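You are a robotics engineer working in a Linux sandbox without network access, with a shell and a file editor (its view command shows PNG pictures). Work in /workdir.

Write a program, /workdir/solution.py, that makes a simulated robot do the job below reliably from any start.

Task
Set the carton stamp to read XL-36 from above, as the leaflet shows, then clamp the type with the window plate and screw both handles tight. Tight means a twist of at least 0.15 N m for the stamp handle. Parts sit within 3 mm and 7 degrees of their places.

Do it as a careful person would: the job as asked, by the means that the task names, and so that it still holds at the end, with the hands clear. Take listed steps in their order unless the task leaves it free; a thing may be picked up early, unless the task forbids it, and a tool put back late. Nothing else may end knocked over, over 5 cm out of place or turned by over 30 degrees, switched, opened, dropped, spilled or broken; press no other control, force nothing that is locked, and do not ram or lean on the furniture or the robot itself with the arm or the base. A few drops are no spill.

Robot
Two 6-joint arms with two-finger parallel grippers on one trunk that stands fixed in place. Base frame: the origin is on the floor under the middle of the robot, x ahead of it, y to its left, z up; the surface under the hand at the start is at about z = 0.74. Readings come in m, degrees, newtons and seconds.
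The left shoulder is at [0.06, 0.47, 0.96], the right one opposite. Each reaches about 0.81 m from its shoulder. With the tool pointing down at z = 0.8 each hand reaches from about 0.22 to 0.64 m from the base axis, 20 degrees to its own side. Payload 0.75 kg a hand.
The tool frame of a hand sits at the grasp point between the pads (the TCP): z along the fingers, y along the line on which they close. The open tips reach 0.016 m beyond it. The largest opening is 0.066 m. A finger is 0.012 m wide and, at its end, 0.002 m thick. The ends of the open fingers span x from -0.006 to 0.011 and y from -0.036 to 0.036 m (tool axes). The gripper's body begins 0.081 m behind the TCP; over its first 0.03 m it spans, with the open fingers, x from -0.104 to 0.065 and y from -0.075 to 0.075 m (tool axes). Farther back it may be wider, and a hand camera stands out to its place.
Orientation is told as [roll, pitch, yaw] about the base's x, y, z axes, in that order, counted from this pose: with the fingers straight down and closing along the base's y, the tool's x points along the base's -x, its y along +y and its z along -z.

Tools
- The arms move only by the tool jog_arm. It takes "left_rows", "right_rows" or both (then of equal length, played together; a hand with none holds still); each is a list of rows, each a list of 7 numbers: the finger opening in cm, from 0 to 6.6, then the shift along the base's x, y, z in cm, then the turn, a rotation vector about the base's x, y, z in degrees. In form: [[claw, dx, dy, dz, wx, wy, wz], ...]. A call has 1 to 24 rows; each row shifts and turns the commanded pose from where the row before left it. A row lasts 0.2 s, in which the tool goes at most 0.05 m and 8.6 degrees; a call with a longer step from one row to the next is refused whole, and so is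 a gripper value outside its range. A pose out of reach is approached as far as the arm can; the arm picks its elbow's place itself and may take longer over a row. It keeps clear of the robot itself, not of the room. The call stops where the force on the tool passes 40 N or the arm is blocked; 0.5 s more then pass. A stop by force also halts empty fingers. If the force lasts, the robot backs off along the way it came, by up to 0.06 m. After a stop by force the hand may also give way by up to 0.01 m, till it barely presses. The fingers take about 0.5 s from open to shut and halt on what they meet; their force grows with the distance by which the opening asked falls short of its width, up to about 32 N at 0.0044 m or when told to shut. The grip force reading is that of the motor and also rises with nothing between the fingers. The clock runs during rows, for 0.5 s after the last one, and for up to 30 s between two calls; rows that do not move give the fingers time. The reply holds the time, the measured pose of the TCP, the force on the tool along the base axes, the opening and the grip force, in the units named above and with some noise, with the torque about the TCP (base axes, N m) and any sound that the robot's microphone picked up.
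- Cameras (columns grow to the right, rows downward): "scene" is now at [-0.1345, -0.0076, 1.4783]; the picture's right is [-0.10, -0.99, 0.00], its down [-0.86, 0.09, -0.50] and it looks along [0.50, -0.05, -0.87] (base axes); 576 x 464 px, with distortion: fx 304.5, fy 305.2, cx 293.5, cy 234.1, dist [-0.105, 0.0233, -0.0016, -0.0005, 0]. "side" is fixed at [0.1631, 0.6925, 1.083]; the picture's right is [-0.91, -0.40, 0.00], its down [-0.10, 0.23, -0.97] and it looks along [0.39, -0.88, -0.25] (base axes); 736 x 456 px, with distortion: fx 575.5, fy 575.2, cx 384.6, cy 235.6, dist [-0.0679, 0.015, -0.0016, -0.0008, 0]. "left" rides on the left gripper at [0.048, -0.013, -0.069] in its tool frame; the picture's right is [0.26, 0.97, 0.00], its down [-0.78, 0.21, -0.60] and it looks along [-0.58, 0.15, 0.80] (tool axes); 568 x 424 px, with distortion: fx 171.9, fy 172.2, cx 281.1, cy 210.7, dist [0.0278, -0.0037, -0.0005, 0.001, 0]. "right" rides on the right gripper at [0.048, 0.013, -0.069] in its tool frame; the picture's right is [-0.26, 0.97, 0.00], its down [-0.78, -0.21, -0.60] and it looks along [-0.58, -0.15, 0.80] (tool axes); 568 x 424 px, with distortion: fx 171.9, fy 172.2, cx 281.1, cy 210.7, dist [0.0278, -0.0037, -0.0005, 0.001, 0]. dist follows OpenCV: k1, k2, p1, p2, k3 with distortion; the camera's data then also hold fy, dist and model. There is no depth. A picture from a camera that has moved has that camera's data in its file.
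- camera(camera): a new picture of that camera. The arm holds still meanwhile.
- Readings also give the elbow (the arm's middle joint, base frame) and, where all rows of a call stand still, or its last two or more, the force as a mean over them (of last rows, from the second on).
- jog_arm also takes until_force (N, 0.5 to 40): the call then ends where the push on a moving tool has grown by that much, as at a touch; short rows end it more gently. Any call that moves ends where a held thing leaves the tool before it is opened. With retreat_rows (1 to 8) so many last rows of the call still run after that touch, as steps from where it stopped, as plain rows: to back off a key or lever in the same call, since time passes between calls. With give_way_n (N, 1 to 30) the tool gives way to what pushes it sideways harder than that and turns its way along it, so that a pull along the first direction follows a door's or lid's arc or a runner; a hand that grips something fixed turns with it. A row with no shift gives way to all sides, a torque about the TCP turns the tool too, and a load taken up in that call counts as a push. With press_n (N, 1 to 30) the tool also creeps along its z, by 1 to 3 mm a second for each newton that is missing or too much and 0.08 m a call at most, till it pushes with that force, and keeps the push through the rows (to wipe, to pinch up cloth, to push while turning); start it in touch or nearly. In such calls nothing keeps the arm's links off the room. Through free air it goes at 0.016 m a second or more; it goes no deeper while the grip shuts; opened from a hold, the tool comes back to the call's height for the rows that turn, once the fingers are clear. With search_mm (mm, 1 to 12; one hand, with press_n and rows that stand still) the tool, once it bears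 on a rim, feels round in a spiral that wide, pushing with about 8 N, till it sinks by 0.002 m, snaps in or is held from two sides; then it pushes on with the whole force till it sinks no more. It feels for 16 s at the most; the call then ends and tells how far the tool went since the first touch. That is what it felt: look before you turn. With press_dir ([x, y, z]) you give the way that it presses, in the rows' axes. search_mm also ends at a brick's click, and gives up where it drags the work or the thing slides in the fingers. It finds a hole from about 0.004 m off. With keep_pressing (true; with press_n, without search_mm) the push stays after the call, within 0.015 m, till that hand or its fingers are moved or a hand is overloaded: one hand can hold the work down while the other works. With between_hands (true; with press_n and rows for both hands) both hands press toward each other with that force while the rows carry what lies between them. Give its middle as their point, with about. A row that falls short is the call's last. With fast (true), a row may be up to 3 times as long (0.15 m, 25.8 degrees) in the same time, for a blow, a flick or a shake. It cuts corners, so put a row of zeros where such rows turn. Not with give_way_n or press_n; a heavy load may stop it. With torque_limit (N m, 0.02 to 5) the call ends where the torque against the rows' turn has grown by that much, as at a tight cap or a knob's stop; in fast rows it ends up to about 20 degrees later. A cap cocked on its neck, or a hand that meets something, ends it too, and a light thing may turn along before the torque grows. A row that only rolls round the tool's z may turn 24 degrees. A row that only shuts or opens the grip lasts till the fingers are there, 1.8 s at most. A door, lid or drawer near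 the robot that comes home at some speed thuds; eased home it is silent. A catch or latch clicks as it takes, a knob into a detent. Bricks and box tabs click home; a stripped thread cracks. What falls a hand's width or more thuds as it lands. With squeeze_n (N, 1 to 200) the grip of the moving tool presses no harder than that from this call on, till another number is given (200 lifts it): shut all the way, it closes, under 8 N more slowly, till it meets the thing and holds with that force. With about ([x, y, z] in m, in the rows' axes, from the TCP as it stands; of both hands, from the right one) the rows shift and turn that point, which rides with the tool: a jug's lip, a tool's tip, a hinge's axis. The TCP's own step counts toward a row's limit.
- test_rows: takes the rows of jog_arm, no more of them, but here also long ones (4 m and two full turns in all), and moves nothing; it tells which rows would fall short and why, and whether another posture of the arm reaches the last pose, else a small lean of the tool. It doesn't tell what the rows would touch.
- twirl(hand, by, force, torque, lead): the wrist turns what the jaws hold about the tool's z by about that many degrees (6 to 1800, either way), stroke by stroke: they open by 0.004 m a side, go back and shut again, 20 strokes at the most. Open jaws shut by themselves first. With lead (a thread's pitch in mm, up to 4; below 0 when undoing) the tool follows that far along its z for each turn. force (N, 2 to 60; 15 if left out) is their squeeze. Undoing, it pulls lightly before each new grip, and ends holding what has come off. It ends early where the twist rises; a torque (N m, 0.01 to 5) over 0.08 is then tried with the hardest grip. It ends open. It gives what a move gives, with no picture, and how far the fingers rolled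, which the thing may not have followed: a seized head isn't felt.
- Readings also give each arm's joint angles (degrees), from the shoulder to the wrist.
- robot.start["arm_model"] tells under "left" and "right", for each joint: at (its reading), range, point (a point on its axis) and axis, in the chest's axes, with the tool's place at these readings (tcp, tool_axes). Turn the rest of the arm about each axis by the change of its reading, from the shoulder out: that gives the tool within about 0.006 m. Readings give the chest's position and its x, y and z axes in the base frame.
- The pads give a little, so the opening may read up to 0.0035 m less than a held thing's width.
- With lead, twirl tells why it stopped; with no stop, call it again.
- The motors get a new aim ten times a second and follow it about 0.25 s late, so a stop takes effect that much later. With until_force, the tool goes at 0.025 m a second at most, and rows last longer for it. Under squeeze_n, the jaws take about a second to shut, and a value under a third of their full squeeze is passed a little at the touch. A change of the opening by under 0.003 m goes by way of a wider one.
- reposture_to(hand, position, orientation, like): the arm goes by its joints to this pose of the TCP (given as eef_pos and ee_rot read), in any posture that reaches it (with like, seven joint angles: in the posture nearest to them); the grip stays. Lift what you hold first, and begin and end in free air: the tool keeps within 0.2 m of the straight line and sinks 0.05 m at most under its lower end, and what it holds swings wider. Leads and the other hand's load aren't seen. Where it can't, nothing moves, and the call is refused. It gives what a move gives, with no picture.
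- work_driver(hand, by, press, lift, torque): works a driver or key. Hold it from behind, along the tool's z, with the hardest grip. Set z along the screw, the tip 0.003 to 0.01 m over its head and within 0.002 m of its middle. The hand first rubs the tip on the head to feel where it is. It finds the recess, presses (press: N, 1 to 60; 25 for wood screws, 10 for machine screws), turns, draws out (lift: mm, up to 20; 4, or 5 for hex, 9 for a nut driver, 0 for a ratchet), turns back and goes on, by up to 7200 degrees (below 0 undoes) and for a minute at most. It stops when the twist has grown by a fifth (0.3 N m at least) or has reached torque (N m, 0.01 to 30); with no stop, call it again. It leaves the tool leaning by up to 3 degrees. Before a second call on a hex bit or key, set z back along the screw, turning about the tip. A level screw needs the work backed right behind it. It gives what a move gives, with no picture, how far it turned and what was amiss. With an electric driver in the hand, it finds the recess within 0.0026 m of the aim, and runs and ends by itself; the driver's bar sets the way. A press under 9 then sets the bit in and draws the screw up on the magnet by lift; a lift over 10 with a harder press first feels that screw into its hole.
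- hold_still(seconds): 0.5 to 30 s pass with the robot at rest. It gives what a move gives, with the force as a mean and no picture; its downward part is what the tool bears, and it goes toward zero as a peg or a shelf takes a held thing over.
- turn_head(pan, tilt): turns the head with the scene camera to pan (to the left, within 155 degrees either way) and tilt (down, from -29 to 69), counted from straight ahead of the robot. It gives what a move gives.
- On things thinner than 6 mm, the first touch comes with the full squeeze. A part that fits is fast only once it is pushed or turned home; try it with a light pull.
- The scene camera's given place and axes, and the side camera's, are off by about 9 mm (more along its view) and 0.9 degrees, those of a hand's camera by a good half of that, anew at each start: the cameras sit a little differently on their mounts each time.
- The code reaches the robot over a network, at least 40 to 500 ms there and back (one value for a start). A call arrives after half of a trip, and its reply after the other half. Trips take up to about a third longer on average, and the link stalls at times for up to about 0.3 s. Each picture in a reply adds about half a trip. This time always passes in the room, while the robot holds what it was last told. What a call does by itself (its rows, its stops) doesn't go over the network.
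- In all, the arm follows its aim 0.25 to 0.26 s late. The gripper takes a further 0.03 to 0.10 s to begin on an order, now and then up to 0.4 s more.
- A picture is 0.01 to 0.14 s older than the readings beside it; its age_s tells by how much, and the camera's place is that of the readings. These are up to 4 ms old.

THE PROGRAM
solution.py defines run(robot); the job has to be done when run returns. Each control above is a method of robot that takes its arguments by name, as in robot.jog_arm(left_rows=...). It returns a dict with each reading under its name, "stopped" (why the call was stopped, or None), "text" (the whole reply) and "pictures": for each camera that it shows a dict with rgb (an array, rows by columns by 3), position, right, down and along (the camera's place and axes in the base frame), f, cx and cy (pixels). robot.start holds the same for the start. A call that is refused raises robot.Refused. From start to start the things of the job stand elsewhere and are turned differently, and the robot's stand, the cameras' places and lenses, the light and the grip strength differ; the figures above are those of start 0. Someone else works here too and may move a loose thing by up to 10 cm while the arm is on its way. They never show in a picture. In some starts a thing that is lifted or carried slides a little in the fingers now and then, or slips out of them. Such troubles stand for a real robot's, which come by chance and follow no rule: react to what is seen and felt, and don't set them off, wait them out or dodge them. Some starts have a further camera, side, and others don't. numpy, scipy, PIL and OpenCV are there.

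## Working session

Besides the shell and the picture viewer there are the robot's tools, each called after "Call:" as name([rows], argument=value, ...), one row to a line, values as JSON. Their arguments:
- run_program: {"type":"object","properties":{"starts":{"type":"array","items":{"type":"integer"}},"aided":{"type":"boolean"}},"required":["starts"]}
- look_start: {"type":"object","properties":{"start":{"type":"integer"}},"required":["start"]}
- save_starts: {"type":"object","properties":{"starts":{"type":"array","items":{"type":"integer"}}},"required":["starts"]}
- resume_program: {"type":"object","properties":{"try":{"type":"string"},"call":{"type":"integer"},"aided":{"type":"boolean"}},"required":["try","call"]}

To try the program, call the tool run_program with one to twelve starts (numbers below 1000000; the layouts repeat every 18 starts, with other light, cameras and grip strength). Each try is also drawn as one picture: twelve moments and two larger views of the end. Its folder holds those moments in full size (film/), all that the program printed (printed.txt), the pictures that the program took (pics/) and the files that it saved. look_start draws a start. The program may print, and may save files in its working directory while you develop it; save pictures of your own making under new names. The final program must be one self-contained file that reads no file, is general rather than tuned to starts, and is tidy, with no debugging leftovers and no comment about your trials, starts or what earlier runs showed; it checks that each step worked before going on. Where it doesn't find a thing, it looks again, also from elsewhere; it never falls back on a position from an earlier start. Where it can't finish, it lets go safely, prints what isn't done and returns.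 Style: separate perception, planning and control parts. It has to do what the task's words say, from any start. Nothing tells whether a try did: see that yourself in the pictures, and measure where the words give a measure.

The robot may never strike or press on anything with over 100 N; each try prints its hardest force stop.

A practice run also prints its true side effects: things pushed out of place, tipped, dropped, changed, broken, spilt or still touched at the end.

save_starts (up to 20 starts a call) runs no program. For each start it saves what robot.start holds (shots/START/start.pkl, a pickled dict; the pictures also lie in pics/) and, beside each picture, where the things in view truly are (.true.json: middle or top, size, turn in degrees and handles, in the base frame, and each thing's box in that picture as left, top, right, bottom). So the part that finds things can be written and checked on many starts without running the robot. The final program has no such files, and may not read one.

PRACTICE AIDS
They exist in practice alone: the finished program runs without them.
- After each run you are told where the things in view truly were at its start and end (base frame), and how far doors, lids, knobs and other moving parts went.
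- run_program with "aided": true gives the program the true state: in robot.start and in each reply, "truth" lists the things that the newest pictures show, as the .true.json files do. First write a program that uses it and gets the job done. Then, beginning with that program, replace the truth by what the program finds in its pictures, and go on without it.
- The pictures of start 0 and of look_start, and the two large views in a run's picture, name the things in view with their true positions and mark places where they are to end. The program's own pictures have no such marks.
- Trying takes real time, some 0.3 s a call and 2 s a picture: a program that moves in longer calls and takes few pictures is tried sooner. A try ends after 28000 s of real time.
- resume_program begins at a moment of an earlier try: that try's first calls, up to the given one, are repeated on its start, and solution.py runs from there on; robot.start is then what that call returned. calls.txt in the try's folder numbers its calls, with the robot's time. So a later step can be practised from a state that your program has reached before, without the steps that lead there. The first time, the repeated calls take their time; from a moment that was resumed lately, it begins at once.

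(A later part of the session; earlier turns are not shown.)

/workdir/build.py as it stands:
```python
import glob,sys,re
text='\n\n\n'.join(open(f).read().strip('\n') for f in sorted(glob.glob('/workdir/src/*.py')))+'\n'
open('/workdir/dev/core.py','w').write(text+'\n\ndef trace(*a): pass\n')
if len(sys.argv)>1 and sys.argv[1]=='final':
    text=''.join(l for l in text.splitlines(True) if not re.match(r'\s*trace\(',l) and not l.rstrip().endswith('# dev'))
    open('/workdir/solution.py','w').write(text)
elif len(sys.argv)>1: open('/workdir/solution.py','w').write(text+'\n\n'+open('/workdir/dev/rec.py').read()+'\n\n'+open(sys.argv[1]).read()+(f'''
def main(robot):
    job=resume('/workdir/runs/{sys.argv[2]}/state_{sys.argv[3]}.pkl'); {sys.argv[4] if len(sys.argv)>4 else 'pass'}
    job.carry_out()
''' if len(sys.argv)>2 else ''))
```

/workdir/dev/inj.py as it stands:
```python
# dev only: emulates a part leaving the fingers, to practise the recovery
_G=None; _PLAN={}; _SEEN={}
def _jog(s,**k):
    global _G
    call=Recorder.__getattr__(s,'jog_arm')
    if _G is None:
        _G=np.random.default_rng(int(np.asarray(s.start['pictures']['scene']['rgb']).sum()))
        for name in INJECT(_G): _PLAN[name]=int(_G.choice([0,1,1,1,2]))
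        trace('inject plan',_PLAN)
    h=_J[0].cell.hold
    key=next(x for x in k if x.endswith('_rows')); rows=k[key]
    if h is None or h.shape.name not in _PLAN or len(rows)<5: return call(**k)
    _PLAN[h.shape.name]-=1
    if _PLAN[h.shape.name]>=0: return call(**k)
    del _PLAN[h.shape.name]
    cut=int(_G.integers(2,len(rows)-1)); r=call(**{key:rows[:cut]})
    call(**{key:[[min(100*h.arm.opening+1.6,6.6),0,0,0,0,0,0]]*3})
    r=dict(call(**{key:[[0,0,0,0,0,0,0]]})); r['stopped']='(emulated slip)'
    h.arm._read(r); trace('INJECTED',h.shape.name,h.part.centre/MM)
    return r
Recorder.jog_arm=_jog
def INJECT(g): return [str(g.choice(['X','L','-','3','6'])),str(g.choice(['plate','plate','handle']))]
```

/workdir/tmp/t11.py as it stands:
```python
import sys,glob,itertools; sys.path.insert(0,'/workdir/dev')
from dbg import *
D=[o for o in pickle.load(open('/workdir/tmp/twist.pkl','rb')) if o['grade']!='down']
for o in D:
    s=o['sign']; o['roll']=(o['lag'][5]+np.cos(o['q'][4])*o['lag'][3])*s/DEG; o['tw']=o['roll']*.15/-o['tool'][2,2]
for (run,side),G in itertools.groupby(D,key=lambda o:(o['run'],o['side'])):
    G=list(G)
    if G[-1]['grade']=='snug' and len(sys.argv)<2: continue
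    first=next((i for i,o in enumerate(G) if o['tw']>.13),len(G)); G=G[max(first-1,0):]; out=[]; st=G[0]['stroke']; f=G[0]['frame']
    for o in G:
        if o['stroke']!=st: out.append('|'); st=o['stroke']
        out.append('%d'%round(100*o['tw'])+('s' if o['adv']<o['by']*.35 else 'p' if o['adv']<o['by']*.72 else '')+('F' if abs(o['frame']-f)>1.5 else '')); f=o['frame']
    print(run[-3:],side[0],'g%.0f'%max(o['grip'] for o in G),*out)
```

Call:
run_program(starts=[436,437,438,439,440,441,442,443,444,445,446,447], aided=true)

```text
start 436: the program ran to its end; ended at 1079 s after 511 calls; force stops 0; side effects: none; picture: runs/037_start436/film.png
truly, at the start (base frame, m): letter x type middle [0.421, -0.261, 0.767], turned -139.0 degrees; letter l type middle [0.42, -0.081, 0.767], turned 45.0 degrees; dash type middle [0.528, -0.182, 0.767], turned 112.0 degrees; figure three type middle [0.361, 0.217, 0.756], turned -159.0 degrees; figure six type middle [0.414, 0.047, 0.767], turned -83.0 degrees; window plate middle [0.64, -0.09, 0.763], turned -90.0 degrees; stamp handle middle [0.483, -0.309, 0.764], turned -154.0 degrees; stamp handle middle [0.63, -0.253, 0.775], turned -160.0 degrees; figure two type middle [0.455, 0.12, 0.767], turned -90.0 degrees; stamp frame middle [0.52, -0.02, 0.775], turned -90.0 degrees; figure four type middle [0.535, 0.12, 0.767], turned -90.0 degrees; stamp board middle [0.54, -0.02, 0.75], turned -90.0 degrees; letter m type middle [0.615, 0.12, 0.767], turned -90.0 degrees
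truly, at the end (base frame, m): letter x type middle [0.521, 0.016, 0.767], turned 88.0 degrees; letter l type middle [0.521, -0.004, 0.767], turned -92.0 degrees; dash type middle [0.521, -0.02, 0.767], turned 88.0 degrees; figure three type middle [0.52, -0.036, 0.767], turned -92.0 degrees; figure six type middle [0.519, -0.056, 0.767], turned -92.0 degrees; window plate middle [0.521, -0.02, 0.785], turned -92.0 degrees; stamp handle middle [0.522, 0.049, 0.812], turned -31.0 degrees; stamp handle middle [0.518, -0.09, 0.812], turned 95.0 degrees; figure two type middle [0.456, 0.12, 0.767], turned -90.0 degrees
calls 511 sim 1079.4 real 1236 mishaps []

start 437: the program ran to its end; ended at 1182 s after 572 calls; force stops 0; side effects: none; picture: runs/037_start437/film.png
truly, at the start (base frame, m): letter x type middle [0.427, -0.112, 0.767], turned -63.0 degrees; letter l type middle [0.47, 0.242, 0.756], turned -50.0 degrees; dash type middle [0.467, -0.315, 0.746], turned 37.0 degrees; figure three type middle [0.397, 0.138, 0.767], turned -105.0 degrees; figure six type middle [0.41, 0.058, 0.767], turned 68.0 degrees; window plate middle [0.64, -0.09, 0.763], turned -90.0 degrees; stamp handle middle [0.539, -0.255, 0.775], turned 134.0 degrees; stamp handle middle [0.365, -0.121, 0.764], turned 25.0 degrees; figure two type middle [0.455, 0.12, 0.767], turned -90.0 degrees; stamp frame middle [0.52, -0.02, 0.775], turned -90.0 degrees; figure four type middle [0.535, 0.12, 0.767], turned -90.0 degrees; stamp board middle [0.54, -0.02, 0.75], turned -90.0 degrees; letter m type middle [0.615, 0.12, 0.767], turned -90.0 degrees
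truly, at the end (base frame, m): letter x type middle [0.524, 0.017, 0.767], turned 89.0 degrees; letter l type middle [0.524, -0.003, 0.767], turned -91.0 degrees; dash type middle [0.524, -0.018, 0.767], turned 89.0 degrees; figure three type middle [0.524, -0.034, 0.767], turned -91.0 degrees; figure six type middle [0.523, -0.054, 0.767], turned -91.0 degrees; window plate middle [0.524, -0.019, 0.785], turned -91.0 degrees; stamp handle middle [0.523, -0.089, 0.812], turned 49.0 degrees; stamp handle middle [0.525, 0.051, 0.812], turned 28.0 degrees; figure two type middle [0.456, 0.12, 0.767], turned -90.0 degrees
calls 572 sim 1181.8 real 1276 mishaps []

start 438: the program ran to its end; ended at 1259 s after 597 calls; force stops 0; side effects: none; picture: runs/037_start438/film.png
truly, at the start (base frame, m): letter x type middle [0.582, -0.024, 0.767], turned 140.0 degrees; letter l type middle [0.591, 0.275, 0.756], turned -175.0 degrees; dash type middle [0.495, -0.28, 0.756], turned -93.0 degrees; figure three type middle [0.366, 0.222, 0.756], turned 89.0 degrees; figure six type middle [0.403, 0.096, 0.767], turned 34.0 degrees; window plate middle [0.64, -0.09, 0.763], turned -90.0 degrees; stamp handle middle [0.399, -0.054, 0.775], turned -159.0 degrees; stamp handle middle [0.362, -0.238, 0.764], turned -4.0 degrees; figure two type middle [0.455, 0.12, 0.767], turned -90.0 degrees; figure four type middle [0.535, 0.12, 0.767], turned -90.0 degrees; stamp frame middle [0.52, -0.02, 0.775], turned -90.0 degrees; stamp board middle [0.54, -0.02, 0.75], turned -90.0 degrees; letter m type middle [0.615, 0.12, 0.767], turned -90.0 degrees
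truly, at the end (base frame, m): letter x type middle [0.522, 0.017, 0.767], turned 89.0 degrees; letter l type middle [0.522, -0.003, 0.767], turned -91.0 degrees; dash type middle [0.521, -0.019, 0.767], turned -91.0 degrees; figure three type middle [0.521, -0.035, 0.767], turned -91.0 degrees; figure six type middle [0.521, -0.055, 0.767], turned -91.0 degrees; window plate middle [0.521, -0.019, 0.785], turned -91.0 degrees; stamp handle middle [0.522, 0.05, 0.812], turned -172.0 degrees; stamp handle middle [0.52, -0.09, 0.812], turned 103.0 degrees; figure two type middle [0.456, 0.12, 0.767], turned -90.0 degrees
calls 597 sim 1259.2 real 1371 mishaps []

start 439: the program ran to its end; ended at 1410 s after 551 calls; force stops 0; side effects: none; picture: runs/037_start439/film.png
truly, at the start (base frame, m): letter x type middle [0.587, -0.139, 0.767], turned -35.0 degrees; letter l type middle [0.356, -0.084, 0.756], turned -123.0 degrees; dash type middle [0.623, -0.356, 0.746], turned -9.0 degrees; figure three type middle [0.486, 0.226, 0.756], turned 115.0 degrees; figure six type middle [0.386, 0.042, 0.767], turned -141.0 degrees; window plate middle [0.64, -0.14, 0.763], turned -90.0 degrees; stamp handle middle [0.419, -0.17, 0.775], turned 161.0 degrees; stamp handle middle [0.254, -0.329, 0.755], turned 109.0 degrees; figure two type middle [0.455, 0.07, 0.767], turned -90.0 degrees; figure four type middle [0.535, 0.07, 0.767], turned -90.0 degrees; stamp frame middle [0.52, -0.07, 0.775], turned -90.0 degrees; stamp board middle [0.54, -0.07, 0.75], turned -90.0 degrees; letter m type middle [0.615, 0.07, 0.767], turned -90.0 degrees
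truly, at the end (base frame, m): letter x type middle [0.523, -0.035, 0.767], turned 89.0 degrees; letter l type middle [0.522, -0.055, 0.767], turned -91.0 degrees; dash type middle [0.522, -0.07, 0.767], turned 89.0 degrees; figure three type middle [0.522, -0.086, 0.767], turned -91.0 degrees; figure six type middle [0.521, -0.106, 0.767], turned -91.0 degrees; window plate middle [0.522, -0.071, 0.785], turned -91.0 degrees; stamp handle middle [0.523, -0.001, 0.812], turned 129.0 degrees; stamp handle middle [0.52, -0.141, 0.812], turned -60.0 degrees
calls 551 sim 1409.5 real 1438 mishaps []

start 440: the program ran to its end; ended at 1262 s after 571 calls; force stops 0; side effects: none; picture: runs/037_start440/film.png
truly, at the start (base frame, m): letter x type middle [0.345, -0.116, 0.754], turned -109.0 degrees; letter l type middle [0.647, 0.268, 0.749], turned 173.0 degrees; dash type middle [0.394, -0.217, 0.767], turned 135.0 degrees; figure three type middle [0.666, 0.04, 0.767], turned 170.0 degrees; figure six type middle [0.576, 0.198, 0.767], turned 120.0 degrees; window plate middle [0.64, -0.09, 0.763], turned -90.0 degrees; stamp handle middle [0.429, 0.01, 0.775], turned -40.0 degrees; stamp handle middle [0.44, -0.286, 0.764], turned 55.0 degrees; stamp frame middle [0.52, -0.02, 0.775], turned -90.0 degrees; stamp board middle [0.54, -0.02, 0.75], turned -90.0 degrees; figure two type middle [0.455, 0.12, 0.767], turned -90.0 degrees; figure four type middle [0.535, 0.12, 0.767], turned -90.0 degrees
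truly, at the end (base frame, m): letter x type middle [0.522, 0.016, 0.767], turned -92.0 degrees; letter l type middle [0.521, -0.004, 0.767], turned -92.0 degrees; dash type middle [0.521, -0.019, 0.767], turned -92.0 degrees; figure three type middle [0.52, -0.035, 0.767], turned -92.0 degrees; figure six type middle [0.519, -0.055, 0.767], turned -92.0 degrees; window plate middle [0.521, -0.02, 0.785], turned -92.0 degrees; stamp handle middle [0.523, 0.05, 0.812], turned -19.0 degrees; stamp handle middle [0.518, -0.09, 0.812], turned 168.0 degrees; figure two type middle [0.456, 0.12, 0.767], turned -90.0 degrees
calls 571 sim 1262.3 real 1291 mishaps []

start 441: the program ran to its end; ended at 1442 s after 609 calls; force stops 0; side effects: none; picture: runs/037_start441/film.png
truly, at the start (base frame, m): letter x type middle [0.502, -0.18, 0.767], turned -14.0 degrees; letter l type middle [0.641, 0.053, 0.767], turned -176.0 degrees; dash type middle [0.444, -0.284, 0.756], turned -158.0 degrees; figure three type middle [0.552, 0.223, 0.767], turned -147.0 degrees; figure six type middle [0.405, 0.245, 0.756], turned 157.0 degrees; window plate middle [0.64, -0.09, 0.763], turned -90.0 degrees; stamp handle middle [0.389, -0.098, 0.775], turned 121.0 degrees; stamp handle middle [0.426, -0.177, 0.775], turned -32.0 degrees; figure two type middle [0.455, 0.12, 0.767], turned -90.0 degrees; figure four type middle [0.535, 0.12, 0.767], turned -90.0 degrees; stamp frame middle [0.52, -0.02, 0.775], turned -90.0 degrees; stamp board middle [0.54, -0.02, 0.75], turned -90.0 degrees; letter m type middle [0.615, 0.12, 0.767], turned -90.0 degrees
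truly, at the end (base frame, m): letter x type middle [0.524, 0.016, 0.767], turned 89.0 degrees; letter l type middle [0.524, -0.004, 0.767], turned -91.0 degrees; dash type middle [0.524, -0.02, 0.767], turned 89.0 degrees; figure three type middle [0.523, -0.036, 0.767], turned -91.0 degrees; figure six type middle [0.523, -0.056, 0.767], turned -91.0 degrees; window plate middle [0.524, -0.021, 0.785], turned -91.0 degrees; stamp handle middle [0.525, 0.049, 0.812], turned 95.0 degrees; stamp handle middle [0.522, -0.091, 0.812], turned 26.0 degrees; figure two type middle [0.457, 0.12, 0.767], turned -90.0 degrees
calls 609 sim 1442.3 real 1452 mishaps ['mishap the right arm stopped: stopped in row 8 (right hand)', 'mishap the handle sits badly in the fingers']

start 442: the program ran to its end; ended at 1249 s after 592 calls; force stops 0; side effects: none; picture: runs/037_start442/film.png
truly, at the start (base frame, m): letter x type middle [0.39, -0.16, 0.767], turned 85.0 degrees; letter l type middle [0.456, 0.272, 0.749], turned 22.0 degrees; dash type middle [0.62, 0.051, 0.767], turned -6.0 degrees; figure three type middle [0.458, 0.026, 0.767], turned -47.0 degrees; figure six type middle [0.421, -0.079, 0.767], turned -62.0 degrees; window plate middle [0.64, -0.09, 0.763], turned -90.0 degrees; stamp handle middle [0.472, -0.316, 0.764], turned -30.0 degrees; stamp handle middle [0.574, -0.291, 0.764], turned 68.0 degrees; figure two type middle [0.455, 0.12, 0.767], turned -90.0 degrees; stamp frame middle [0.52, -0.02, 0.775], turned -90.0 degrees; figure four type middle [0.535, 0.12, 0.767], turned -90.0 degrees; stamp board middle [0.54, -0.02, 0.75], turned -90.0 degrees; letter m type middle [0.615, 0.12, 0.767], turned -90.0 degrees
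truly, at the end (base frame, m): letter x type middle [0.522, 0.017, 0.767], turned -91.0 degrees; letter l type middle [0.522, -0.003, 0.767], turned -91.0 degrees; dash type middle [0.522, -0.019, 0.767], turned -91.0 degrees; figure three type middle [0.521, -0.035, 0.767], turned -91.0 degrees; figure six type middle [0.521, -0.054, 0.767], turned -91.0 degrees; window plate middle [0.522, -0.02, 0.785], turned -91.0 degrees; stamp handle middle [0.523, 0.051, 0.812], turned 103.0 degrees; stamp handle middle [0.52, -0.09, 0.812], turned -9.0 degrees; figure two type middle [0.456, 0.12, 0.767], turned -90.0 degrees
calls 592 sim 1249.0 real 1301 mishaps ['mishap the handle sits badly in the fingers']

start 443: the program ran to its end; ended at 1184 s after 565 calls; force stops 0; side effects: none; picture: runs/037_start443/film.png
truly, at the start (base frame, m): letter x type middle [0.481, -0.25, 0.767], turned 61.0 degrees; letter l type middle [0.471, 0.216, 0.767], turned 71.0 degrees; dash type middle [0.365, 0.069, 0.756], turned -93.0 degrees; figure three type middle [0.557, 0.222, 0.767], turned -68.0 degrees; figure six type middle [0.412, 0.172, 0.767], turned -136.0 degrees; window plate middle [0.64, -0.09, 0.763], turned -90.0 degrees; stamp handle middle [0.366, -0.217, 0.764], turned -6.0 degrees; stamp handle middle [0.427, -0.061, 0.775], turned 156.0 degrees; figure two type middle [0.455, 0.12, 0.767], turned -90.0 degrees; figure four type middle [0.535, 0.12, 0.767], turned -90.0 degrees; stamp frame middle [0.52, -0.02, 0.775], turned -90.0 degrees; letter m type middle [0.615, 0.12, 0.767], turned -90.0 degrees; stamp board middle [0.54, -0.02, 0.75], turned -90.0 degrees
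truly, at the end (base frame, m): letter x type middle [0.521, 0.016, 0.767], turned -91.0 degrees; letter l type middle [0.521, -0.004, 0.767], turned -91.0 degrees; dash type middle [0.521, -0.019, 0.767], turned -91.0 degrees; figure three type middle [0.521, -0.035, 0.767], turned -91.0 degrees; figure six type middle [0.52, -0.055, 0.767], turned -91.0 degrees; window plate middle [0.521, -0.02, 0.785], turned -91.0 degrees; stamp handle middle [0.521, 0.05, 0.812], turned 118.0 degrees; stamp handle middle [0.52, -0.09, 0.812], turned -151.0 degrees; figure two type middle [0.456, 0.12, 0.767], turned -90.0 degrees
calls 565 sim 1184.2 real 1291 mishaps []

start 444: the program ran to its end; ended at 1373 s after 575 calls; force stops 0; side effects: none; picture: runs/037_start444/film.png
truly, at the start (base frame, m): letter x type middle [0.365, -0.121, 0.756], turned 149.0 degrees; letter l type middle [0.449, -0.04, 0.767], turned 103.0 degrees; dash type middle [0.555, -0.14, 0.767], turned -139.0 degrees; figure three type middle [0.383, 0.061, 0.767], turned 178.0 degrees; figure six type middle [0.442, 0.249, 0.756], turned 93.0 degrees; window plate middle [0.64, -0.09, 0.763], turned -90.0 degrees; stamp handle middle [0.425, 0.01, 0.775], turned 78.0 degrees; stamp handle middle [0.582, -0.382, 0.755], turned 28.0 degrees; figure two type middle [0.455, 0.12, 0.767], turned -90.0 degrees; figure four type middle [0.535, 0.12, 0.767], turned -90.0 degrees; stamp frame middle [0.52, -0.02, 0.775], turned -90.0 degrees; letter m type middle [0.615, 0.12, 0.767], turned -90.0 degrees; stamp board middle [0.54, -0.02, 0.75], turned -90.0 degrees
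truly, at the end (base frame, m): letter x type middle [0.521, 0.016, 0.767], turned 88.0 degrees; letter l type middle [0.521, -0.004, 0.767], turned -92.0 degrees; dash type middle [0.521, -0.02, 0.767], turned -92.0 degrees; figure three type middle [0.52, -0.036, 0.767], turned -92.0 degrees; figure six type middle [0.52, -0.055, 0.767], turned -92.0 degrees; window plate middle [0.521, -0.021, 0.785], turned -92.0 degrees; stamp handle middle [0.518, -0.09, 0.812], turned 78.0 degrees; stamp handle middle [0.522, 0.05, 0.812], turned 30.0 degrees; figure two type middle [0.456, 0.12, 0.767], turned -90.0 degrees
calls 575 sim 1372.5 real 1360 mishaps []

start 445: the program ran to its end; ended at 1327 s after 552 calls; force stops 0; side effects: none; picture: runs/037_start445/film.png
truly, at the start (base frame, m): letter x type middle [0.35, -0.172, 0.754], turned 114.0 degrees; letter l type middle [0.42, 0.205, 0.756], turned 28.0 degrees; dash type middle [0.577, -0.309, 0.767], turned 59.0 degrees; figure three type middle [0.363, 0.135, 0.756], turned -105.0 degrees; figure six type middle [0.389, 0.076, 0.767], turned -55.0 degrees; window plate middle [0.64, -0.14, 0.763], turned -90.0 degrees; stamp handle middle [0.424, -0.026, 0.775], turned -13.0 degrees; stamp handle middle [0.44, -0.163, 0.775], turned -72.0 degrees; figure two type middle [0.455, 0.07, 0.767], turned -90.0 degrees; figure four type middle [0.535, 0.07, 0.767], turned -90.0 degrees; stamp frame middle [0.52, -0.07, 0.775], turned -90.0 degrees; stamp board middle [0.54, -0.07, 0.75], turned -90.0 degrees; letter m type middle [0.615, 0.07, 0.767], turned -90.0 degrees
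truly, at the end (base frame, m): letter x type middle [0.521, -0.034, 0.767], turned -92.0 degrees; letter l type middle [0.52, -0.054, 0.767], turned -92.0 degrees; dash type middle [0.52, -0.07, 0.767], turned 88.0 degrees; figure three type middle [0.519, -0.086, 0.767], turned -92.0 degrees; figure six type middle [0.519, -0.106, 0.767], turned -92.0 degrees; window plate middle [0.52, -0.071, 0.785], turned -92.0 degrees; stamp handle middle [0.521, -0.001, 0.812], turned -151.0 degrees; stamp handle middle [0.518, -0.14, 0.812], turned -109.0 degrees
calls 552 sim 1326.7 real 1387 mishaps []

start 446: the program ran to its end; ended at 1165 s after 512 calls; force stops 0; side effects: none; picture: runs/037_start446/film.png
truly, at the start (base frame, m): letter x type middle [0.516, -0.313, 0.756], turned 90.0 degrees; letter l type middle [0.608, 0.059, 0.767], turned -93.0 degrees; dash type middle [0.415, -0.059, 0.767], turned -126.0 degrees; figure three type middle [0.359, 0.103, 0.756], turned -86.0 degrees; figure six type middle [0.463, 0.255, 0.754], turned 172.0 degrees; window plate middle [0.64, -0.09, 0.763], turned -90.0 degrees; stamp handle middle [0.461, 0.05, 0.775], turned -87.0 degrees; stamp handle middle [0.39, -0.293, 0.764], turned 124.0 degrees; figure two type middle [0.455, 0.12, 0.767], turned -90.0 degrees; stamp frame middle [0.52, -0.02, 0.775], turned -90.0 degrees; figure four type middle [0.535, 0.12, 0.767], turned -90.0 degrees; stamp board middle [0.54, -0.02, 0.75], turned -90.0 degrees; letter m type middle [0.615, 0.12, 0.767], turned -90.0 degrees
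truly, at the end (base frame, m): letter x type middle [0.523, 0.016, 0.767], turned 89.0 degrees; letter l type middle [0.523, -0.004, 0.767], turned -91.0 degrees; dash type middle [0.523, -0.02, 0.767], turned -91.0 degrees; figure three type middle [0.523, -0.036, 0.767], turned -91.0 degrees; figure six type middle [0.522, -0.056, 0.767], turned -91.0 degrees; window plate middle [0.523, -0.02, 0.785], turned -91.0 degrees; stamp handle middle [0.522, -0.091, 0.812], turned 74.0 degrees; stamp handle middle [0.524, 0.049, 0.812], turned 123.0 degrees; figure two type middle [0.456, 0.12, 0.767], turned -90.0 degrees
calls 512 sim 1164.7 real 1273 mishaps []

start 447: the program ran to its end; ended at 1271 s after 545 calls; force stops 0; side effects: none; picture: runs/037_start447/film.png
truly, at the start (base frame, m): letter x type middle [0.517, -0.262, 0.767], turned 116.0 degrees; letter l type middle [0.684, 0.25, 0.756], turned 6.0 degrees; dash type middle [0.476, -0.312, 0.756], turned -111.0 degrees; figure three type middle [0.58, -0.034, 0.767], turned 168.0 degrees; figure six type middle [0.486, 0.214, 0.767], turned -161.0 degrees; window plate middle [0.64, -0.09, 0.763], turned -90.0 degrees; stamp handle middle [0.262, -0.113, 0.755], turned 86.0 degrees; stamp handle middle [0.383, -0.23, 0.775], turned -33.0 degrees; figure two type middle [0.455, 0.12, 0.767], turned -90.0 degrees; figure four type middle [0.535, 0.12, 0.767], turned -90.0 degrees; stamp frame middle [0.52, -0.02, 0.775], turned -90.0 degrees; stamp board middle [0.54, -0.02, 0.75], turned -90.0 degrees; letter m type middle [0.615, 0.12, 0.767], turned -90.0 degrees
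truly, at the end (base frame, m): letter x type middle [0.521, 0.016, 0.767], turned -91.0 degrees; letter l type middle [0.521, -0.004, 0.767], turned -91.0 degrees; dash type middle [0.52, -0.02, 0.767], turned -91.0 degrees; figure three type middle [0.52, -0.036, 0.767], turned -91.0 degrees; figure six type middle [0.52, -0.056, 0.767], turned -91.0 degrees; window plate middle [0.521, -0.021, 0.785], turned -91.0 degrees; stamp handle middle [0.519, -0.09, 0.812], turned 23.0 degrees; stamp handle middle [0.521, 0.05, 0.812], turned 48.0 degrees; figure two type middle [0.456, 0.12, 0.767], turned -90.0 degrees
calls 545 sim 1271.1 real 1337 mishaps []
```

```bash
cd /workdir; diff -r src tmp/src_037 && echo same; grep -v " look " runs/037_start441/trace.txt | grep -B6 -A12 "stopped in row" | cut -c1-130; grep -h " slid " runs/037_*/trace.txt | tr -d '[]' | awk '{print $6,$4,$5}' | sort -n | tail -6; python tmp/t8.py 037; python tmp/t11.py
```

```text
same
 192   439 slid [-0.7 -0.5  0.3  0.2  0.2 -0.2]
 195   443 seated 6 0.96/84 [ 0.2 -0.9 -0.  -1.2 -0.4  0.1]
 195   443 step laying the window plate
 197   446 move plate right True [120.2 -70.   12.4] True [ 0.  0. 35.]
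 205   470 at grasp [-1.8 -0.7 -3.  -0.5  0.9 -0.5]
 206   472 gripped 37.1 37.8
 207   475 mishap the right arm stopped: stopped in row 8 (right hand): the held thing left the tool; the commanded pose is now th
 214   489 move plate right True [114.1 -74.6  12.6] True [ 0.  0. 35.]
 220   510 at grasp [-0.2 -0.4  0.1  0.4 -0.1 -0. ]
 221   512 gripped 37.1 37.8
 224   517 frame 0.27/90 0.67/213 [ 0.6  1.  -0.1]
 224   517 held plate 0.88/252 0.88/252 [-0.6 -0.3  0.3 -0.2 -0.3 -0.4] False
 226   520 frame 0.27/63 0.70/161 [0.6 1.1 0. ]
 226   520 held plate 0.90/257 0.90/257 [-0.5 -0.3  0.1 -0.2 -0.4 -0.3] False
 229   526 aligned [ 0.4 -0.6  0.1 -0.3 -0.1 -0.1]
 230   528 lowered [-0.4 -0.4 -7.6 -0.2  0.1  0.1]
 231   528 frame 0.44/113 0.69/179 [0.3 0.7 0.1]
 231   528 held plate 0.85/238 0.85/238 [-0.4 -0.  -0.2  0.1 -0.  -0.2] False
 231   528 foot -6.8
2.4 0.5 0.6
2.5 0.5 0.2
2.6 0.5 0.9
2.9 -0.2 -0.3
3. 0.3 0.2
3. 1.1 1.2
891
436 l g27 9 35s
436 r g27 25s 52s
437 l g33 6 31
437 r g33 42s
438 l g24 8 | 15 11 12 15 8 6 24p 22s 5s 27s | 35s 25s -1s 24s 35s 25s -6s 9s 24s
438 r g24 43s
439 l g32 11p 16 20 40s
439 r g32 28s 37s 63p
440 l g34 8 36p
440 r g33 50s
441 l g24 7 14 11 | 7 11 12 22 23 33s 13s 2s 24s 34s
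441 r g23 28s 47s
442 l g33 8 31p
442 r g33 49s
443 l g34 6 14 8 57p
443 r g33 18s 45s
444 l g25 12 16 29s 18s 7s 35s
444 r g25 34s 16s 26s 49s
445 l g28 7 | 14 13 15 41p
445 r g28 44s
446 l g33 6 37p
446 r g33 48s
447 l g34 5 | 17 19 18 13 16 11 32s 23s 45s
447 r g33 39s 19s 48s
```

```bash
cd /workdir; cat dev/t.py dev/inj.py > tmp/tail.py; python build.py tmp/tail.py
```

```text
(no output)
```

Call:
run_program(starts=[318,319,320,321,322,323,324,325,326,327,328,329], aided=true)

```text
start 318: the program ran to its end; ended at 1170 s after 546 calls; force stops 0; side effects: none; picture: runs/038_start318/film.png
truly, at the start (base frame, m): letter x type middle [0.365, -0.121, 0.756], turned 149.0 degrees; letter l type middle [0.449, -0.04, 0.767], turned 103.0 degrees; dash type middle [0.555, -0.14, 0.767], turned -139.0 degrees; figure three type middle [0.383, 0.061, 0.767], turned 178.0 degrees; figure six type middle [0.442, 0.249, 0.756], turned 93.0 degrees; window plate middle [0.64, -0.09, 0.763], turned -90.0 degrees; stamp handle middle [0.425, 0.01, 0.775], turned 78.0 degrees; stamp handle middle [0.582, -0.382, 0.755], turned 28.0 degrees; figure two type middle [0.455, 0.12, 0.767], turned -90.0 degrees; figure four type middle [0.535, 0.12, 0.767], turned -90.0 degrees; stamp frame middle [0.52, -0.02, 0.775], turned -90.0 degrees; stamp board middle [0.54, -0.02, 0.75], turned -90.0 degrees; letter m type middle [0.615, 0.12, 0.767], turned -90.0 degrees
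truly, at the end (base frame, m): letter x type middle [0.522, 0.018, 0.767], turned 91.0 degrees; letter l type middle [0.522, -0.002, 0.767], turned -89.0 degrees; dash type middle [0.522, -0.018, 0.767], turned -89.0 degrees; figure three type middle [0.522, -0.034, 0.767], turned -89.0 degrees; figure six type middle [0.523, -0.053, 0.767], turned -89.0 degrees; window plate middle [0.523, -0.019, 0.785], turned -89.0 degrees; stamp handle middle [0.521, 0.052, 0.812], turned 21.0 degrees; stamp handle middle [0.523, -0.088, 0.812], turned -145.0 degrees; figure two type middle [0.456, 0.12, 0.767], turned -90.0 degrees
calls 546 sim 1169.6 real 1105 mishaps ['mishap the right arm stopped: (emulated slip)', 'mishap the right arm stopped: (emulated slip)']

start 319: the program ran to its end; ended at 1237 s after 579 calls; force stops 0; side effects: none; picture: runs/038_start319/film.png
truly, at the start (base frame, m): letter x type middle [0.35, -0.172, 0.754], turned 114.0 degrees; letter l type middle [0.42, 0.205, 0.756], turned 28.0 degrees; dash type middle [0.577, -0.309, 0.767], turned 59.0 degrees; figure three type middle [0.363, 0.135, 0.756], turned -105.0 degrees; figure six type middle [0.389, 0.076, 0.767], turned -55.0 degrees; window plate middle [0.64, -0.14, 0.763], turned -90.0 degrees; stamp handle middle [0.424, -0.026, 0.775], turned -14.0 degrees; stamp handle middle [0.44, -0.163, 0.775], turned -72.0 degrees; figure two type middle [0.455, 0.07, 0.767], turned -90.0 degrees; figure four type middle [0.535, 0.07, 0.767], turned -90.0 degrees; stamp frame middle [0.52, -0.07, 0.775], turned -90.0 degrees; letter m type middle [0.615, 0.07, 0.767], turned -90.0 degrees; stamp board middle [0.54, -0.07, 0.75], turned -90.0 degrees
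truly, at the end (base frame, m): letter x type middle [0.52, -0.034, 0.767], turned 88.0 degrees; letter l type middle [0.52, -0.054, 0.767], turned -92.0 degrees; dash type middle [0.519, -0.069, 0.767], turned 88.0 degrees; figure three type middle [0.519, -0.085, 0.767], turned -92.0 degrees; figure six type middle [0.518, -0.105, 0.767], turned -92.0 degrees; window plate middle [0.52, -0.07, 0.785], turned -92.0 degrees; stamp handle middle [0.517, -0.14, 0.812], turned 101.0 degrees; stamp handle middle [0.521, 0.0, 0.812], turned 53.0 degrees
calls 579 sim 1236.8 real 1123 mishaps ['mishap the right arm stopped: (emulated slip)', 'mishap the right arm stopped: (emulated slip)']

start 320: the program ran to its end; ended at 1340 s after 533 calls; force stops 0; side effects: none; picture: runs/038_start320/film.png
truly, at the start (base frame, m): letter x type middle [0.516, -0.313, 0.756], turned 90.0 degrees; letter l type middle [0.608, 0.059, 0.767], turned -93.0 degrees; dash type middle [0.415, -0.059, 0.767], turned -126.0 degrees; figure three type middle [0.359, 0.103, 0.756], turned -86.0 degrees; figure six type middle [0.463, 0.255, 0.754], turned 172.0 degrees; window plate middle [0.64, -0.09, 0.763], turned -90.0 degrees; stamp handle middle [0.461, 0.05, 0.775], turned -87.0 degrees; stamp handle middle [0.39, -0.293, 0.764], turned 124.0 degrees; figure two type middle [0.455, 0.12, 0.767], turned -90.0 degrees; figure four type middle [0.535, 0.12, 0.767], turned -90.0 degrees; stamp frame middle [0.52, -0.02, 0.775], turned -90.0 degrees; stamp board middle [0.54, -0.02, 0.75], turned -90.0 degrees; letter m type middle [0.615, 0.12, 0.767], turned -90.0 degrees
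truly, at the end (base frame, m): letter x type middle [0.522, 0.016, 0.767], turned -91.0 degrees; letter l type middle [0.521, -0.004, 0.767], turned -91.0 degrees; dash type middle [0.521, -0.019, 0.767], turned -91.0 degrees; figure three type middle [0.521, -0.035, 0.767], turned -91.0 degrees; figure six type middle [0.52, -0.055, 0.767], turned -91.0 degrees; window plate middle [0.522, -0.02, 0.785], turned -91.0 degrees; stamp handle middle [0.522, 0.05, 0.812], turned -72.0 degrees; stamp handle middle [0.52, -0.09, 0.812], turned -106.0 degrees; figure two type middle [0.456, 0.12, 0.767], turned -90.0 degrees
calls 533 sim 1340.3 real 1177 mishaps ['mishap the right arm stopped: (emulated slip)', 'mishap the right arm stopped: (emulated slip)']

start 321: the program ran to its end; ended at 1546 s after 688 calls; force stops 1, the hardest at 45 N; side effects: none; picture: runs/038_start321/film.png
truly, at the start (base frame, m): letter x type middle [0.517, -0.262, 0.767], turned 116.0 degrees; letter l type middle [0.684, 0.25, 0.756], turned 6.0 degrees; dash type middle [0.476, -0.312, 0.756], turned -111.0 degrees; figure three type middle [0.58, -0.034, 0.767], turned 168.0 degrees; figure six type middle [0.486, 0.214, 0.767], turned -161.0 degrees; window plate middle [0.64, -0.09, 0.763], turned -90.0 degrees; stamp handle middle [0.262, -0.113, 0.755], turned 86.0 degrees; stamp handle middle [0.383, -0.23, 0.775], turned -33.0 degrees; figure two type middle [0.455, 0.12, 0.767], turned -90.0 degrees; figure four type middle [0.535, 0.12, 0.767], turned -90.0 degrees; stamp frame middle [0.52, -0.02, 0.775], turned -90.0 degrees; stamp board middle [0.54, -0.02, 0.75], turned -90.0 degrees; letter m type middle [0.615, 0.12, 0.767], turned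 -90.0 degrees
truly, at the end (base frame, m): letter x type middle [0.519, 0.017, 0.767], turned 90.0 degrees; letter l type middle [0.519, -0.003, 0.767], turned -90.0 degrees; dash type middle [0.519, -0.019, 0.767], turned -90.0 degrees; figure three type middle [0.519, -0.035, 0.767], turned -90.0 degrees; figure six type middle [0.519, -0.054, 0.767], turned -90.0 degrees; window plate middle [0.519, -0.019, 0.785], turned -91.0 degrees; stamp handle middle [0.518, -0.089, 0.812], turned 37.0 degrees; stamp handle middle [0.519, 0.051, 0.812], turned 47.0 degrees; figure two type middle [0.456, 0.12, 0.767], turned -90.0 degrees
calls 688 sim 1546.2 real 1392 mishaps ['mishap the right arm stopped: (emulated slip)', 'mishap the right arm stopped: stopped in row 4 (right hand)', 'mishap the fingers missed the -', 'mishap the right arm stopped: (emulated slip)']

start 322: the program ran to its end; ended at 1452 s after 605 calls; force stops 0; side effects: none; picture: runs/038_start322/film.png
truly, at the start (base frame, m): letter x type middle [0.419, -0.081, 0.767], turned 77.0 degrees; letter l type middle [0.588, 0.06, 0.767], turned -114.0 degrees; dash type middle [0.575, -0.276, 0.756], turned 68.0 degrees; figure three type middle [0.56, 0.278, 0.756], turned 178.0 degrees; figure six type middle [0.424, 0.24, 0.756], turned 93.0 degrees; window plate middle [0.64, -0.09, 0.763], turned -90.0 degrees; stamp handle middle [0.418, -0.029, 0.775], turned 139.0 degrees; stamp handle middle [0.519, -0.32, 0.764], turned -166.0 degrees; figure two type middle [0.455, 0.12, 0.767], turned -90.0 degrees; figure four type middle [0.535, 0.12, 0.767], turned -90.0 degrees; stamp frame middle [0.52, -0.02, 0.775], turned -90.0 degrees; stamp board middle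 [0.54, -0.02, 0.75], turned -90.0 degrees; letter m type middle [0.615, 0.12, 0.767], turned -90.0 degrees
truly, at the end (base frame, m): letter x type middle [0.521, 0.017, 0.767], turned 89.0 degrees; letter l type middle [0.521, -0.003, 0.767], turned -91.0 degrees; dash type middle [0.521, -0.019, 0.767], turned 89.0 degrees; figure three type middle [0.521, -0.035, 0.767], turned -91.0 degrees; figure six type middle [0.52, -0.055, 0.767], turned -91.0 degrees; window plate middle [0.521, -0.019, 0.785], turned -91.0 degrees; stamp handle middle [0.521, 0.051, 0.812], turned 26.0 degrees; stamp handle middle [0.519, -0.089, 0.812], turned -6.0 degrees; figure two type middle [0.456, 0.12, 0.767], turned -90.0 degrees
calls 605 sim 1452.1 real 1305 mishaps ['mishap the left arm stopped: (emulated slip)', 'mishap something keeps the fingers from the L', 'mishap the right arm stopped: (emulated slip)']

start 323: the program ran to its end; ended at 1527 s after 682 calls; force stops 0; side effects: none; picture: runs/038_start323/film.png
truly, at the start (base frame, m): letter x type middle [0.469, -0.238, 0.767], turned -105.0 degrees; letter l type middle [0.386, 0.153, 0.767], turned -34.0 degrees; dash type middle [0.406, -0.207, 0.767], turned 70.0 degrees; figure three type middle [0.488, 0.21, 0.756], turned -58.0 degrees; figure six type middle [0.718, 0.203, 0.754], turned 129.0 degrees; window plate middle [0.64, -0.14, 0.763], turned -90.0 degrees; stamp handle middle [0.361, -0.037, 0.764], turned -124.0 degrees; stamp handle middle [0.547, -0.371, 0.764], turned -100.0 degrees; figure two type middle [0.455, 0.07, 0.767], turned -90.0 degrees; figure four type middle [0.535, 0.07, 0.767], turned -90.0 degrees; letter m type middle [0.615, 0.07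, 0.767], turned -90.0 degrees; stamp frame middle [0.52, -0.07, 0.775], turned -90.0 degrees; stamp board middle [0.54, -0.07, 0.75], turned -90.0 degrees
truly, at the end (base frame, m): letter x type middle [0.517, -0.033, 0.767], turned 90.0 degrees; letter l type middle [0.517, -0.053, 0.767], turned -90.0 degrees; dash type middle [0.517, -0.068, 0.767], turned 90.0 degrees; figure three type middle [0.517, -0.084, 0.767], turned -90.0 degrees; figure six type middle [0.517, -0.105, 0.767], turned -90.0 degrees; window plate middle [0.517, -0.068, 0.785], turned -90.0 degrees; stamp handle middle [0.516, 0.001, 0.812], turned 90.0 degrees; stamp handle middle [0.516, -0.139, 0.812], turned -128.0 degrees
calls 682 sim 1526.9 real 1316 mishaps ['mishap the left arm stopped: (emulated slip)', 'mishap the right arm stopped: (emulated slip)']

start 324: the program ran to its end; ended at 1253 s after 601 calls; force stops 0; side effects: none; picture: runs/038_start324/film.png
truly, at the start (base frame, m): letter x type middle [0.446, 0.059, 0.767], turned 155.0 degrees; letter l type middle [0.637, 0.067, 0.767], turned -38.0 degrees; dash type middle [0.459, -0.103, 0.767], turned 97.0 degrees; figure three type middle [0.389, 0.217, 0.767], turned 41.0 degrees; figure six type middle [0.519, 0.259, 0.756], turned 48.0 degrees; window plate middle [0.64, -0.09, 0.763], turned -90.0 degrees; stamp handle middle [0.525, -0.284, 0.764], turned -86.0 degrees; stamp handle middle [0.493, -0.22, 0.775], turned 104.0 degrees; figure two type middle [0.455, 0.12, 0.767], turned -90.0 degrees; stamp frame middle [0.52, -0.02, 0.775], turned -90.0 degrees; figure four type middle [0.535, 0.12, 0.767], turned -90.0 degrees; stamp board middle [0.54, -0.02, 0.75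], turned -90.0 degrees; letter m type middle [0.615, 0.12, 0.767], turned -90.0 degrees
truly, at the end (base frame, m): letter x type middle [0.523, 0.016, 0.767], turned -90.0 degrees; letter l type middle [0.523, -0.004, 0.767], turned -90.0 degrees; dash type middle [0.523, -0.02, 0.767], turned 90.0 degrees; figure three type middle [0.523, -0.036, 0.767], turned -90.0 degrees; figure six type middle [0.523, -0.055, 0.767], turned -90.0 degrees; window plate middle [0.523, -0.021, 0.785], turned -90.0 degrees; stamp handle middle [0.522, 0.05, 0.812], turned 170.0 degrees; stamp handle middle [0.523, -0.09, 0.812], turned 174.0 degrees; figure two type middle [0.457, 0.12, 0.767], turned -90.0 degrees
calls 601 sim 1253.4 real 1142 mishaps ['mishap the left arm stopped: (emulated slip)', 'mishap the right arm stopped: (emulated slip)']

start 325: the program ran to its end; ended at 1282 s after 617 calls; force stops 0; side effects: none; picture: runs/038_start325/film.png
truly, at the start (base frame, m): letter x type middle [0.4, -0.032, 0.767], turned 131.0 degrees; letter l type middle [0.647, 0.207, 0.756], turned -127.0 degrees; dash type middle [0.389, -0.121, 0.767], turned -47.0 degrees; figure three type middle [0.46, 0.225, 0.756], turned -32.0 degrees; figure six type middle [0.409, 0.173, 0.767], turned 100.0 degrees; window plate middle [0.64, -0.14, 0.763], turned -90.0 degrees; stamp handle middle [0.577, -0.222, 0.775], turned 111.0 degrees; stamp handle middle [0.292, -0.239, 0.755], turned -16.0 degrees; figure two type middle [0.455, 0.07, 0.767], turned -90.0 degrees; figure four type middle [0.535, 0.07, 0.767], turned -90.0 degrees; stamp frame middle [0.52, -0.07, 0.775], turned -90.0 degrees; letter m type middle [0.615, 0.07, 0.767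], turned -90.0 degrees; stamp board middle [0.54, -0.07, 0.75], turned -90.0 degrees; stamp leaflet middle [0.82, -0.121, 0.873], turned -90.0 degrees
truly, at the end (base frame, m): letter x type middle [0.521, -0.033, 0.767], turned 89.0 degrees; letter l type middle [0.521, -0.053, 0.767], turned -91.0 degrees; dash type middle [0.52, -0.069, 0.767], turned -91.0 degrees; figure three type middle [0.52, -0.085, 0.767], turned -91.0 degrees; figure six type middle [0.52, -0.104, 0.767], turned -91.0 degrees; window plate middle [0.521, -0.07, 0.785], turned -91.0 degrees; stamp handle middle [0.521, 0.001, 0.812], turned -37.0 degrees; stamp handle middle [0.519, -0.139, 0.812], turned 93.0 degrees
calls 617 sim 1281.9 real 1168 mishaps ['mishap the left arm stopped: (emulated slip)', 'mishap the right arm stopped: (emulated slip)']

start 326: the program ran to its end; ended at 1157 s after 511 calls; force stops 0; side effects: none; picture: runs/038_start326/film.png
truly, at the start (base frame, m): letter x type middle [0.389, -0.068, 0.767], turned 73.0 degrees; letter l type middle [0.415, -0.145, 0.767], turned 13.0 degrees; dash type middle [0.357, -0.116, 0.756], turned -45.0 degrees; figure three type middle [0.658, 0.15, 0.756], turned 171.0 degrees; figure six type middle [0.385, 0.15, 0.756], turned -85.0 degrees; window plate middle [0.64, -0.19, 0.763], turned -90.0 degrees; stamp handle middle [0.383, 0.009, 0.775], turned 72.0 degrees; stamp handle middle [0.393, -0.235, 0.775], turned -10.0 degrees; figure two type middle [0.455, 0.02, 0.767], turned -90.0 degrees; stamp frame middle [0.52, -0.12, 0.775], turned -90.0 degrees; stamp board middle [0.54, -0.12, 0.75], turned -90.0 degrees; figure four type middle [0.535, 0.02, 0.767], turned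 -90.0 degrees
truly, at the end (base frame, m): letter x type middle [0.517, -0.082, 0.767], turned 91.0 degrees; letter l type middle [0.518, -0.102, 0.767], turned -89.0 degrees; dash type middle [0.518, -0.118, 0.767], turned -89.0 degrees; figure three type middle [0.518, -0.134, 0.767], turned -89.0 degrees; figure six type middle [0.518, -0.154, 0.767], turned -89.0 degrees; window plate middle [0.518, -0.119, 0.785], turned -89.0 degrees; stamp handle middle [0.516, -0.048, 0.812], turned -79.0 degrees; stamp handle middle [0.519, -0.188, 0.812], turned 51.0 degrees
calls 511 sim 1157.0 real 1069 mishaps ['mishap the left arm stopped: (emulated slip)', 'mishap the right arm stopped: (emulated slip)']

start 327: the program ran to its end; ended at 1213 s after 583 calls; force stops 0; side effects: none; picture: runs/038_start327/film.png
truly, at the start (base frame, m): letter x type middle [0.573, -0.419, 0.756], turned 123.0 degrees; letter l type middle [0.389, -0.074, 0.767], turned -51.0 degrees; dash type middle [0.444, -0.289, 0.767], turned -84.0 degrees; figure three type middle [0.677, -0.064, 0.767], turned 77.0 degrees; figure six type middle [0.469, 0.154, 0.756], turned 143.0 degrees; window plate middle [0.64, -0.19, 0.763], turned -90.0 degrees; stamp handle middle [0.393, -0.323, 0.775], turned -4.0 degrees; stamp handle middle [0.408, -0.481, 0.755], turned -32.0 degrees; figure two type middle [0.455, 0.02, 0.767], turned -90.0 degrees; figure four type middle [0.535, 0.02, 0.767], turned -90.0 degrees; stamp frame middle [0.52, -0.12, 0.775], turned -90.0 degrees; stamp board middle [0.54, -0.12, 0.75], turned -90.0 degrees; letter m type middle [0.615, 0.02, 0.767], turned -90.0 degrees
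truly, at the end (base frame, m): letter x type middle [0.521, -0.083, 0.767], turned -91.0 degrees; letter l type middle [0.52, -0.103, 0.767], turned -91.0 degrees; dash type middle [0.52, -0.118, 0.767], turned 89.0 degrees; figure three type middle [0.52, -0.134, 0.767], turned -91.0 degrees; figure six type middle [0.519, -0.154, 0.767], turned -91.0 degrees; window plate middle [0.52, -0.119, 0.785], turned -91.0 degrees; stamp handle middle [0.518, -0.189, 0.812], turned 153.0 degrees; stamp handle middle [0.521, -0.049, 0.812], turned -78.0 degrees
calls 583 sim 1212.9 real 1163 mishaps ['mishap the right arm stopped: (emulated slip)', 'mishap the right arm stopped: (emulated slip)']

start 328: the program ran to its end; ended at 1203 s after 549 calls; force stops 0; side effects: none; picture: runs/038_start328/film.png
truly, at the start (base frame, m): letter x type middle [0.421, -0.261, 0.767], turned -139.0 degrees; letter l type middle [0.42, -0.081, 0.767], turned 45.0 degrees; dash type middle [0.528, -0.182, 0.767], turned 112.0 degrees; figure three type middle [0.361, 0.217, 0.756], turned -159.0 degrees; figure six type middle [0.414, 0.047, 0.767], turned -83.0 degrees; window plate middle [0.64, -0.09, 0.763], turned -90.0 degrees; stamp handle middle [0.483, -0.309, 0.764], turned -154.0 degrees; stamp handle middle [0.63, -0.253, 0.775], turned -160.0 degrees; figure two type middle [0.455, 0.12, 0.767], turned -90.0 degrees; stamp frame middle [0.52, -0.02, 0.775], turned -90.0 degrees; figure four type middle [0.535, 0.12, 0.767], turned -90.0 degrees; stamp board middle [0.54, -0.02, 0.75], turned -90.0 degrees; letter m type middle [0.615, 0.12, 0.767], turned -90.0 degrees
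truly, at the end (base frame, m): letter x type middle [0.522, 0.017, 0.767], turned 90.0 degrees; letter l type middle [0.522, -0.003, 0.767], turned -90.0 degrees; dash type middle [0.522, -0.019, 0.767], turned 90.0 degrees; figure three type middle [0.522, -0.035, 0.767], turned -90.0 degrees; figure six type middle [0.522, -0.055, 0.767], turned -90.0 degrees; window plate middle [0.523, -0.019, 0.785], turned -90.0 degrees; stamp handle middle [0.522, -0.09, 0.812], turned -76.0 degrees; stamp handle middle [0.522, 0.05, 0.812], turned -137.0 degrees; figure two type middle [0.457, 0.125, 0.766], turned -90.0 degrees
calls 549 sim 1202.8 real 1153 mishaps ['mishap the X sticks in the slot', 'mishap the left arm stopped: (emulated slip)', 'mishap the right arm stopped: (emulated slip)', 'mishap the handle sits badly in the fingers']

start 329: the program ran to its end; ended at 1231 s after 608 calls; force stops 0; side effects: none; picture: runs/038_start329/film.png
truly, at the start (base frame, m): letter x type middle [0.427, -0.112, 0.767], turned -63.0 degrees; letter l type middle [0.47, 0.242, 0.756], turned -50.0 degrees; dash type middle [0.467, -0.315, 0.746], turned 37.0 degrees; figure three type middle [0.397, 0.138, 0.767], turned -105.0 degrees; figure six type middle [0.41, 0.058, 0.767], turned 68.0 degrees; window plate middle [0.64, -0.09, 0.763], turned -90.0 degrees; stamp handle middle [0.539, -0.255, 0.775], turned 134.0 degrees; stamp handle middle [0.365, -0.121, 0.764], turned 25.0 degrees; figure two type middle [0.455, 0.12, 0.767], turned -90.0 degrees; figure four type middle [0.535, 0.12, 0.767], turned -90.0 degrees; stamp frame middle [0.52, -0.02, 0.775], turned -90.0 degrees; stamp board middle [0.54, -0.02, 0.75], turned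 -90.0 degrees; letter m type middle [0.615, 0.12, 0.767], turned -90.0 degrees
truly, at the end (base frame, m): letter x type middle [0.522, 0.016, 0.767], turned 89.0 degrees; letter l type middle [0.522, -0.004, 0.767], turned -91.0 degrees; dash type middle [0.522, -0.02, 0.767], turned -91.0 degrees; figure three type middle [0.521, -0.036, 0.767], turned -91.0 degrees; figure six type middle [0.521, -0.056, 0.767], turned -91.0 degrees; window plate middle [0.522, -0.02, 0.785], turned -91.0 degrees; stamp handle middle [0.522, 0.049, 0.812], turned 177.0 degrees; stamp handle middle [0.52, -0.091, 0.812], turned -34.0 degrees; figure two type middle [0.456, 0.12, 0.767], turned -90.0 degrees
calls 608 sim 1230.9 real 1112 mishaps ['mishap the X does not go in', 'mishap the right arm stopped: (emulated slip)', 'mishap the right arm stopped: (emulated slip)']
```

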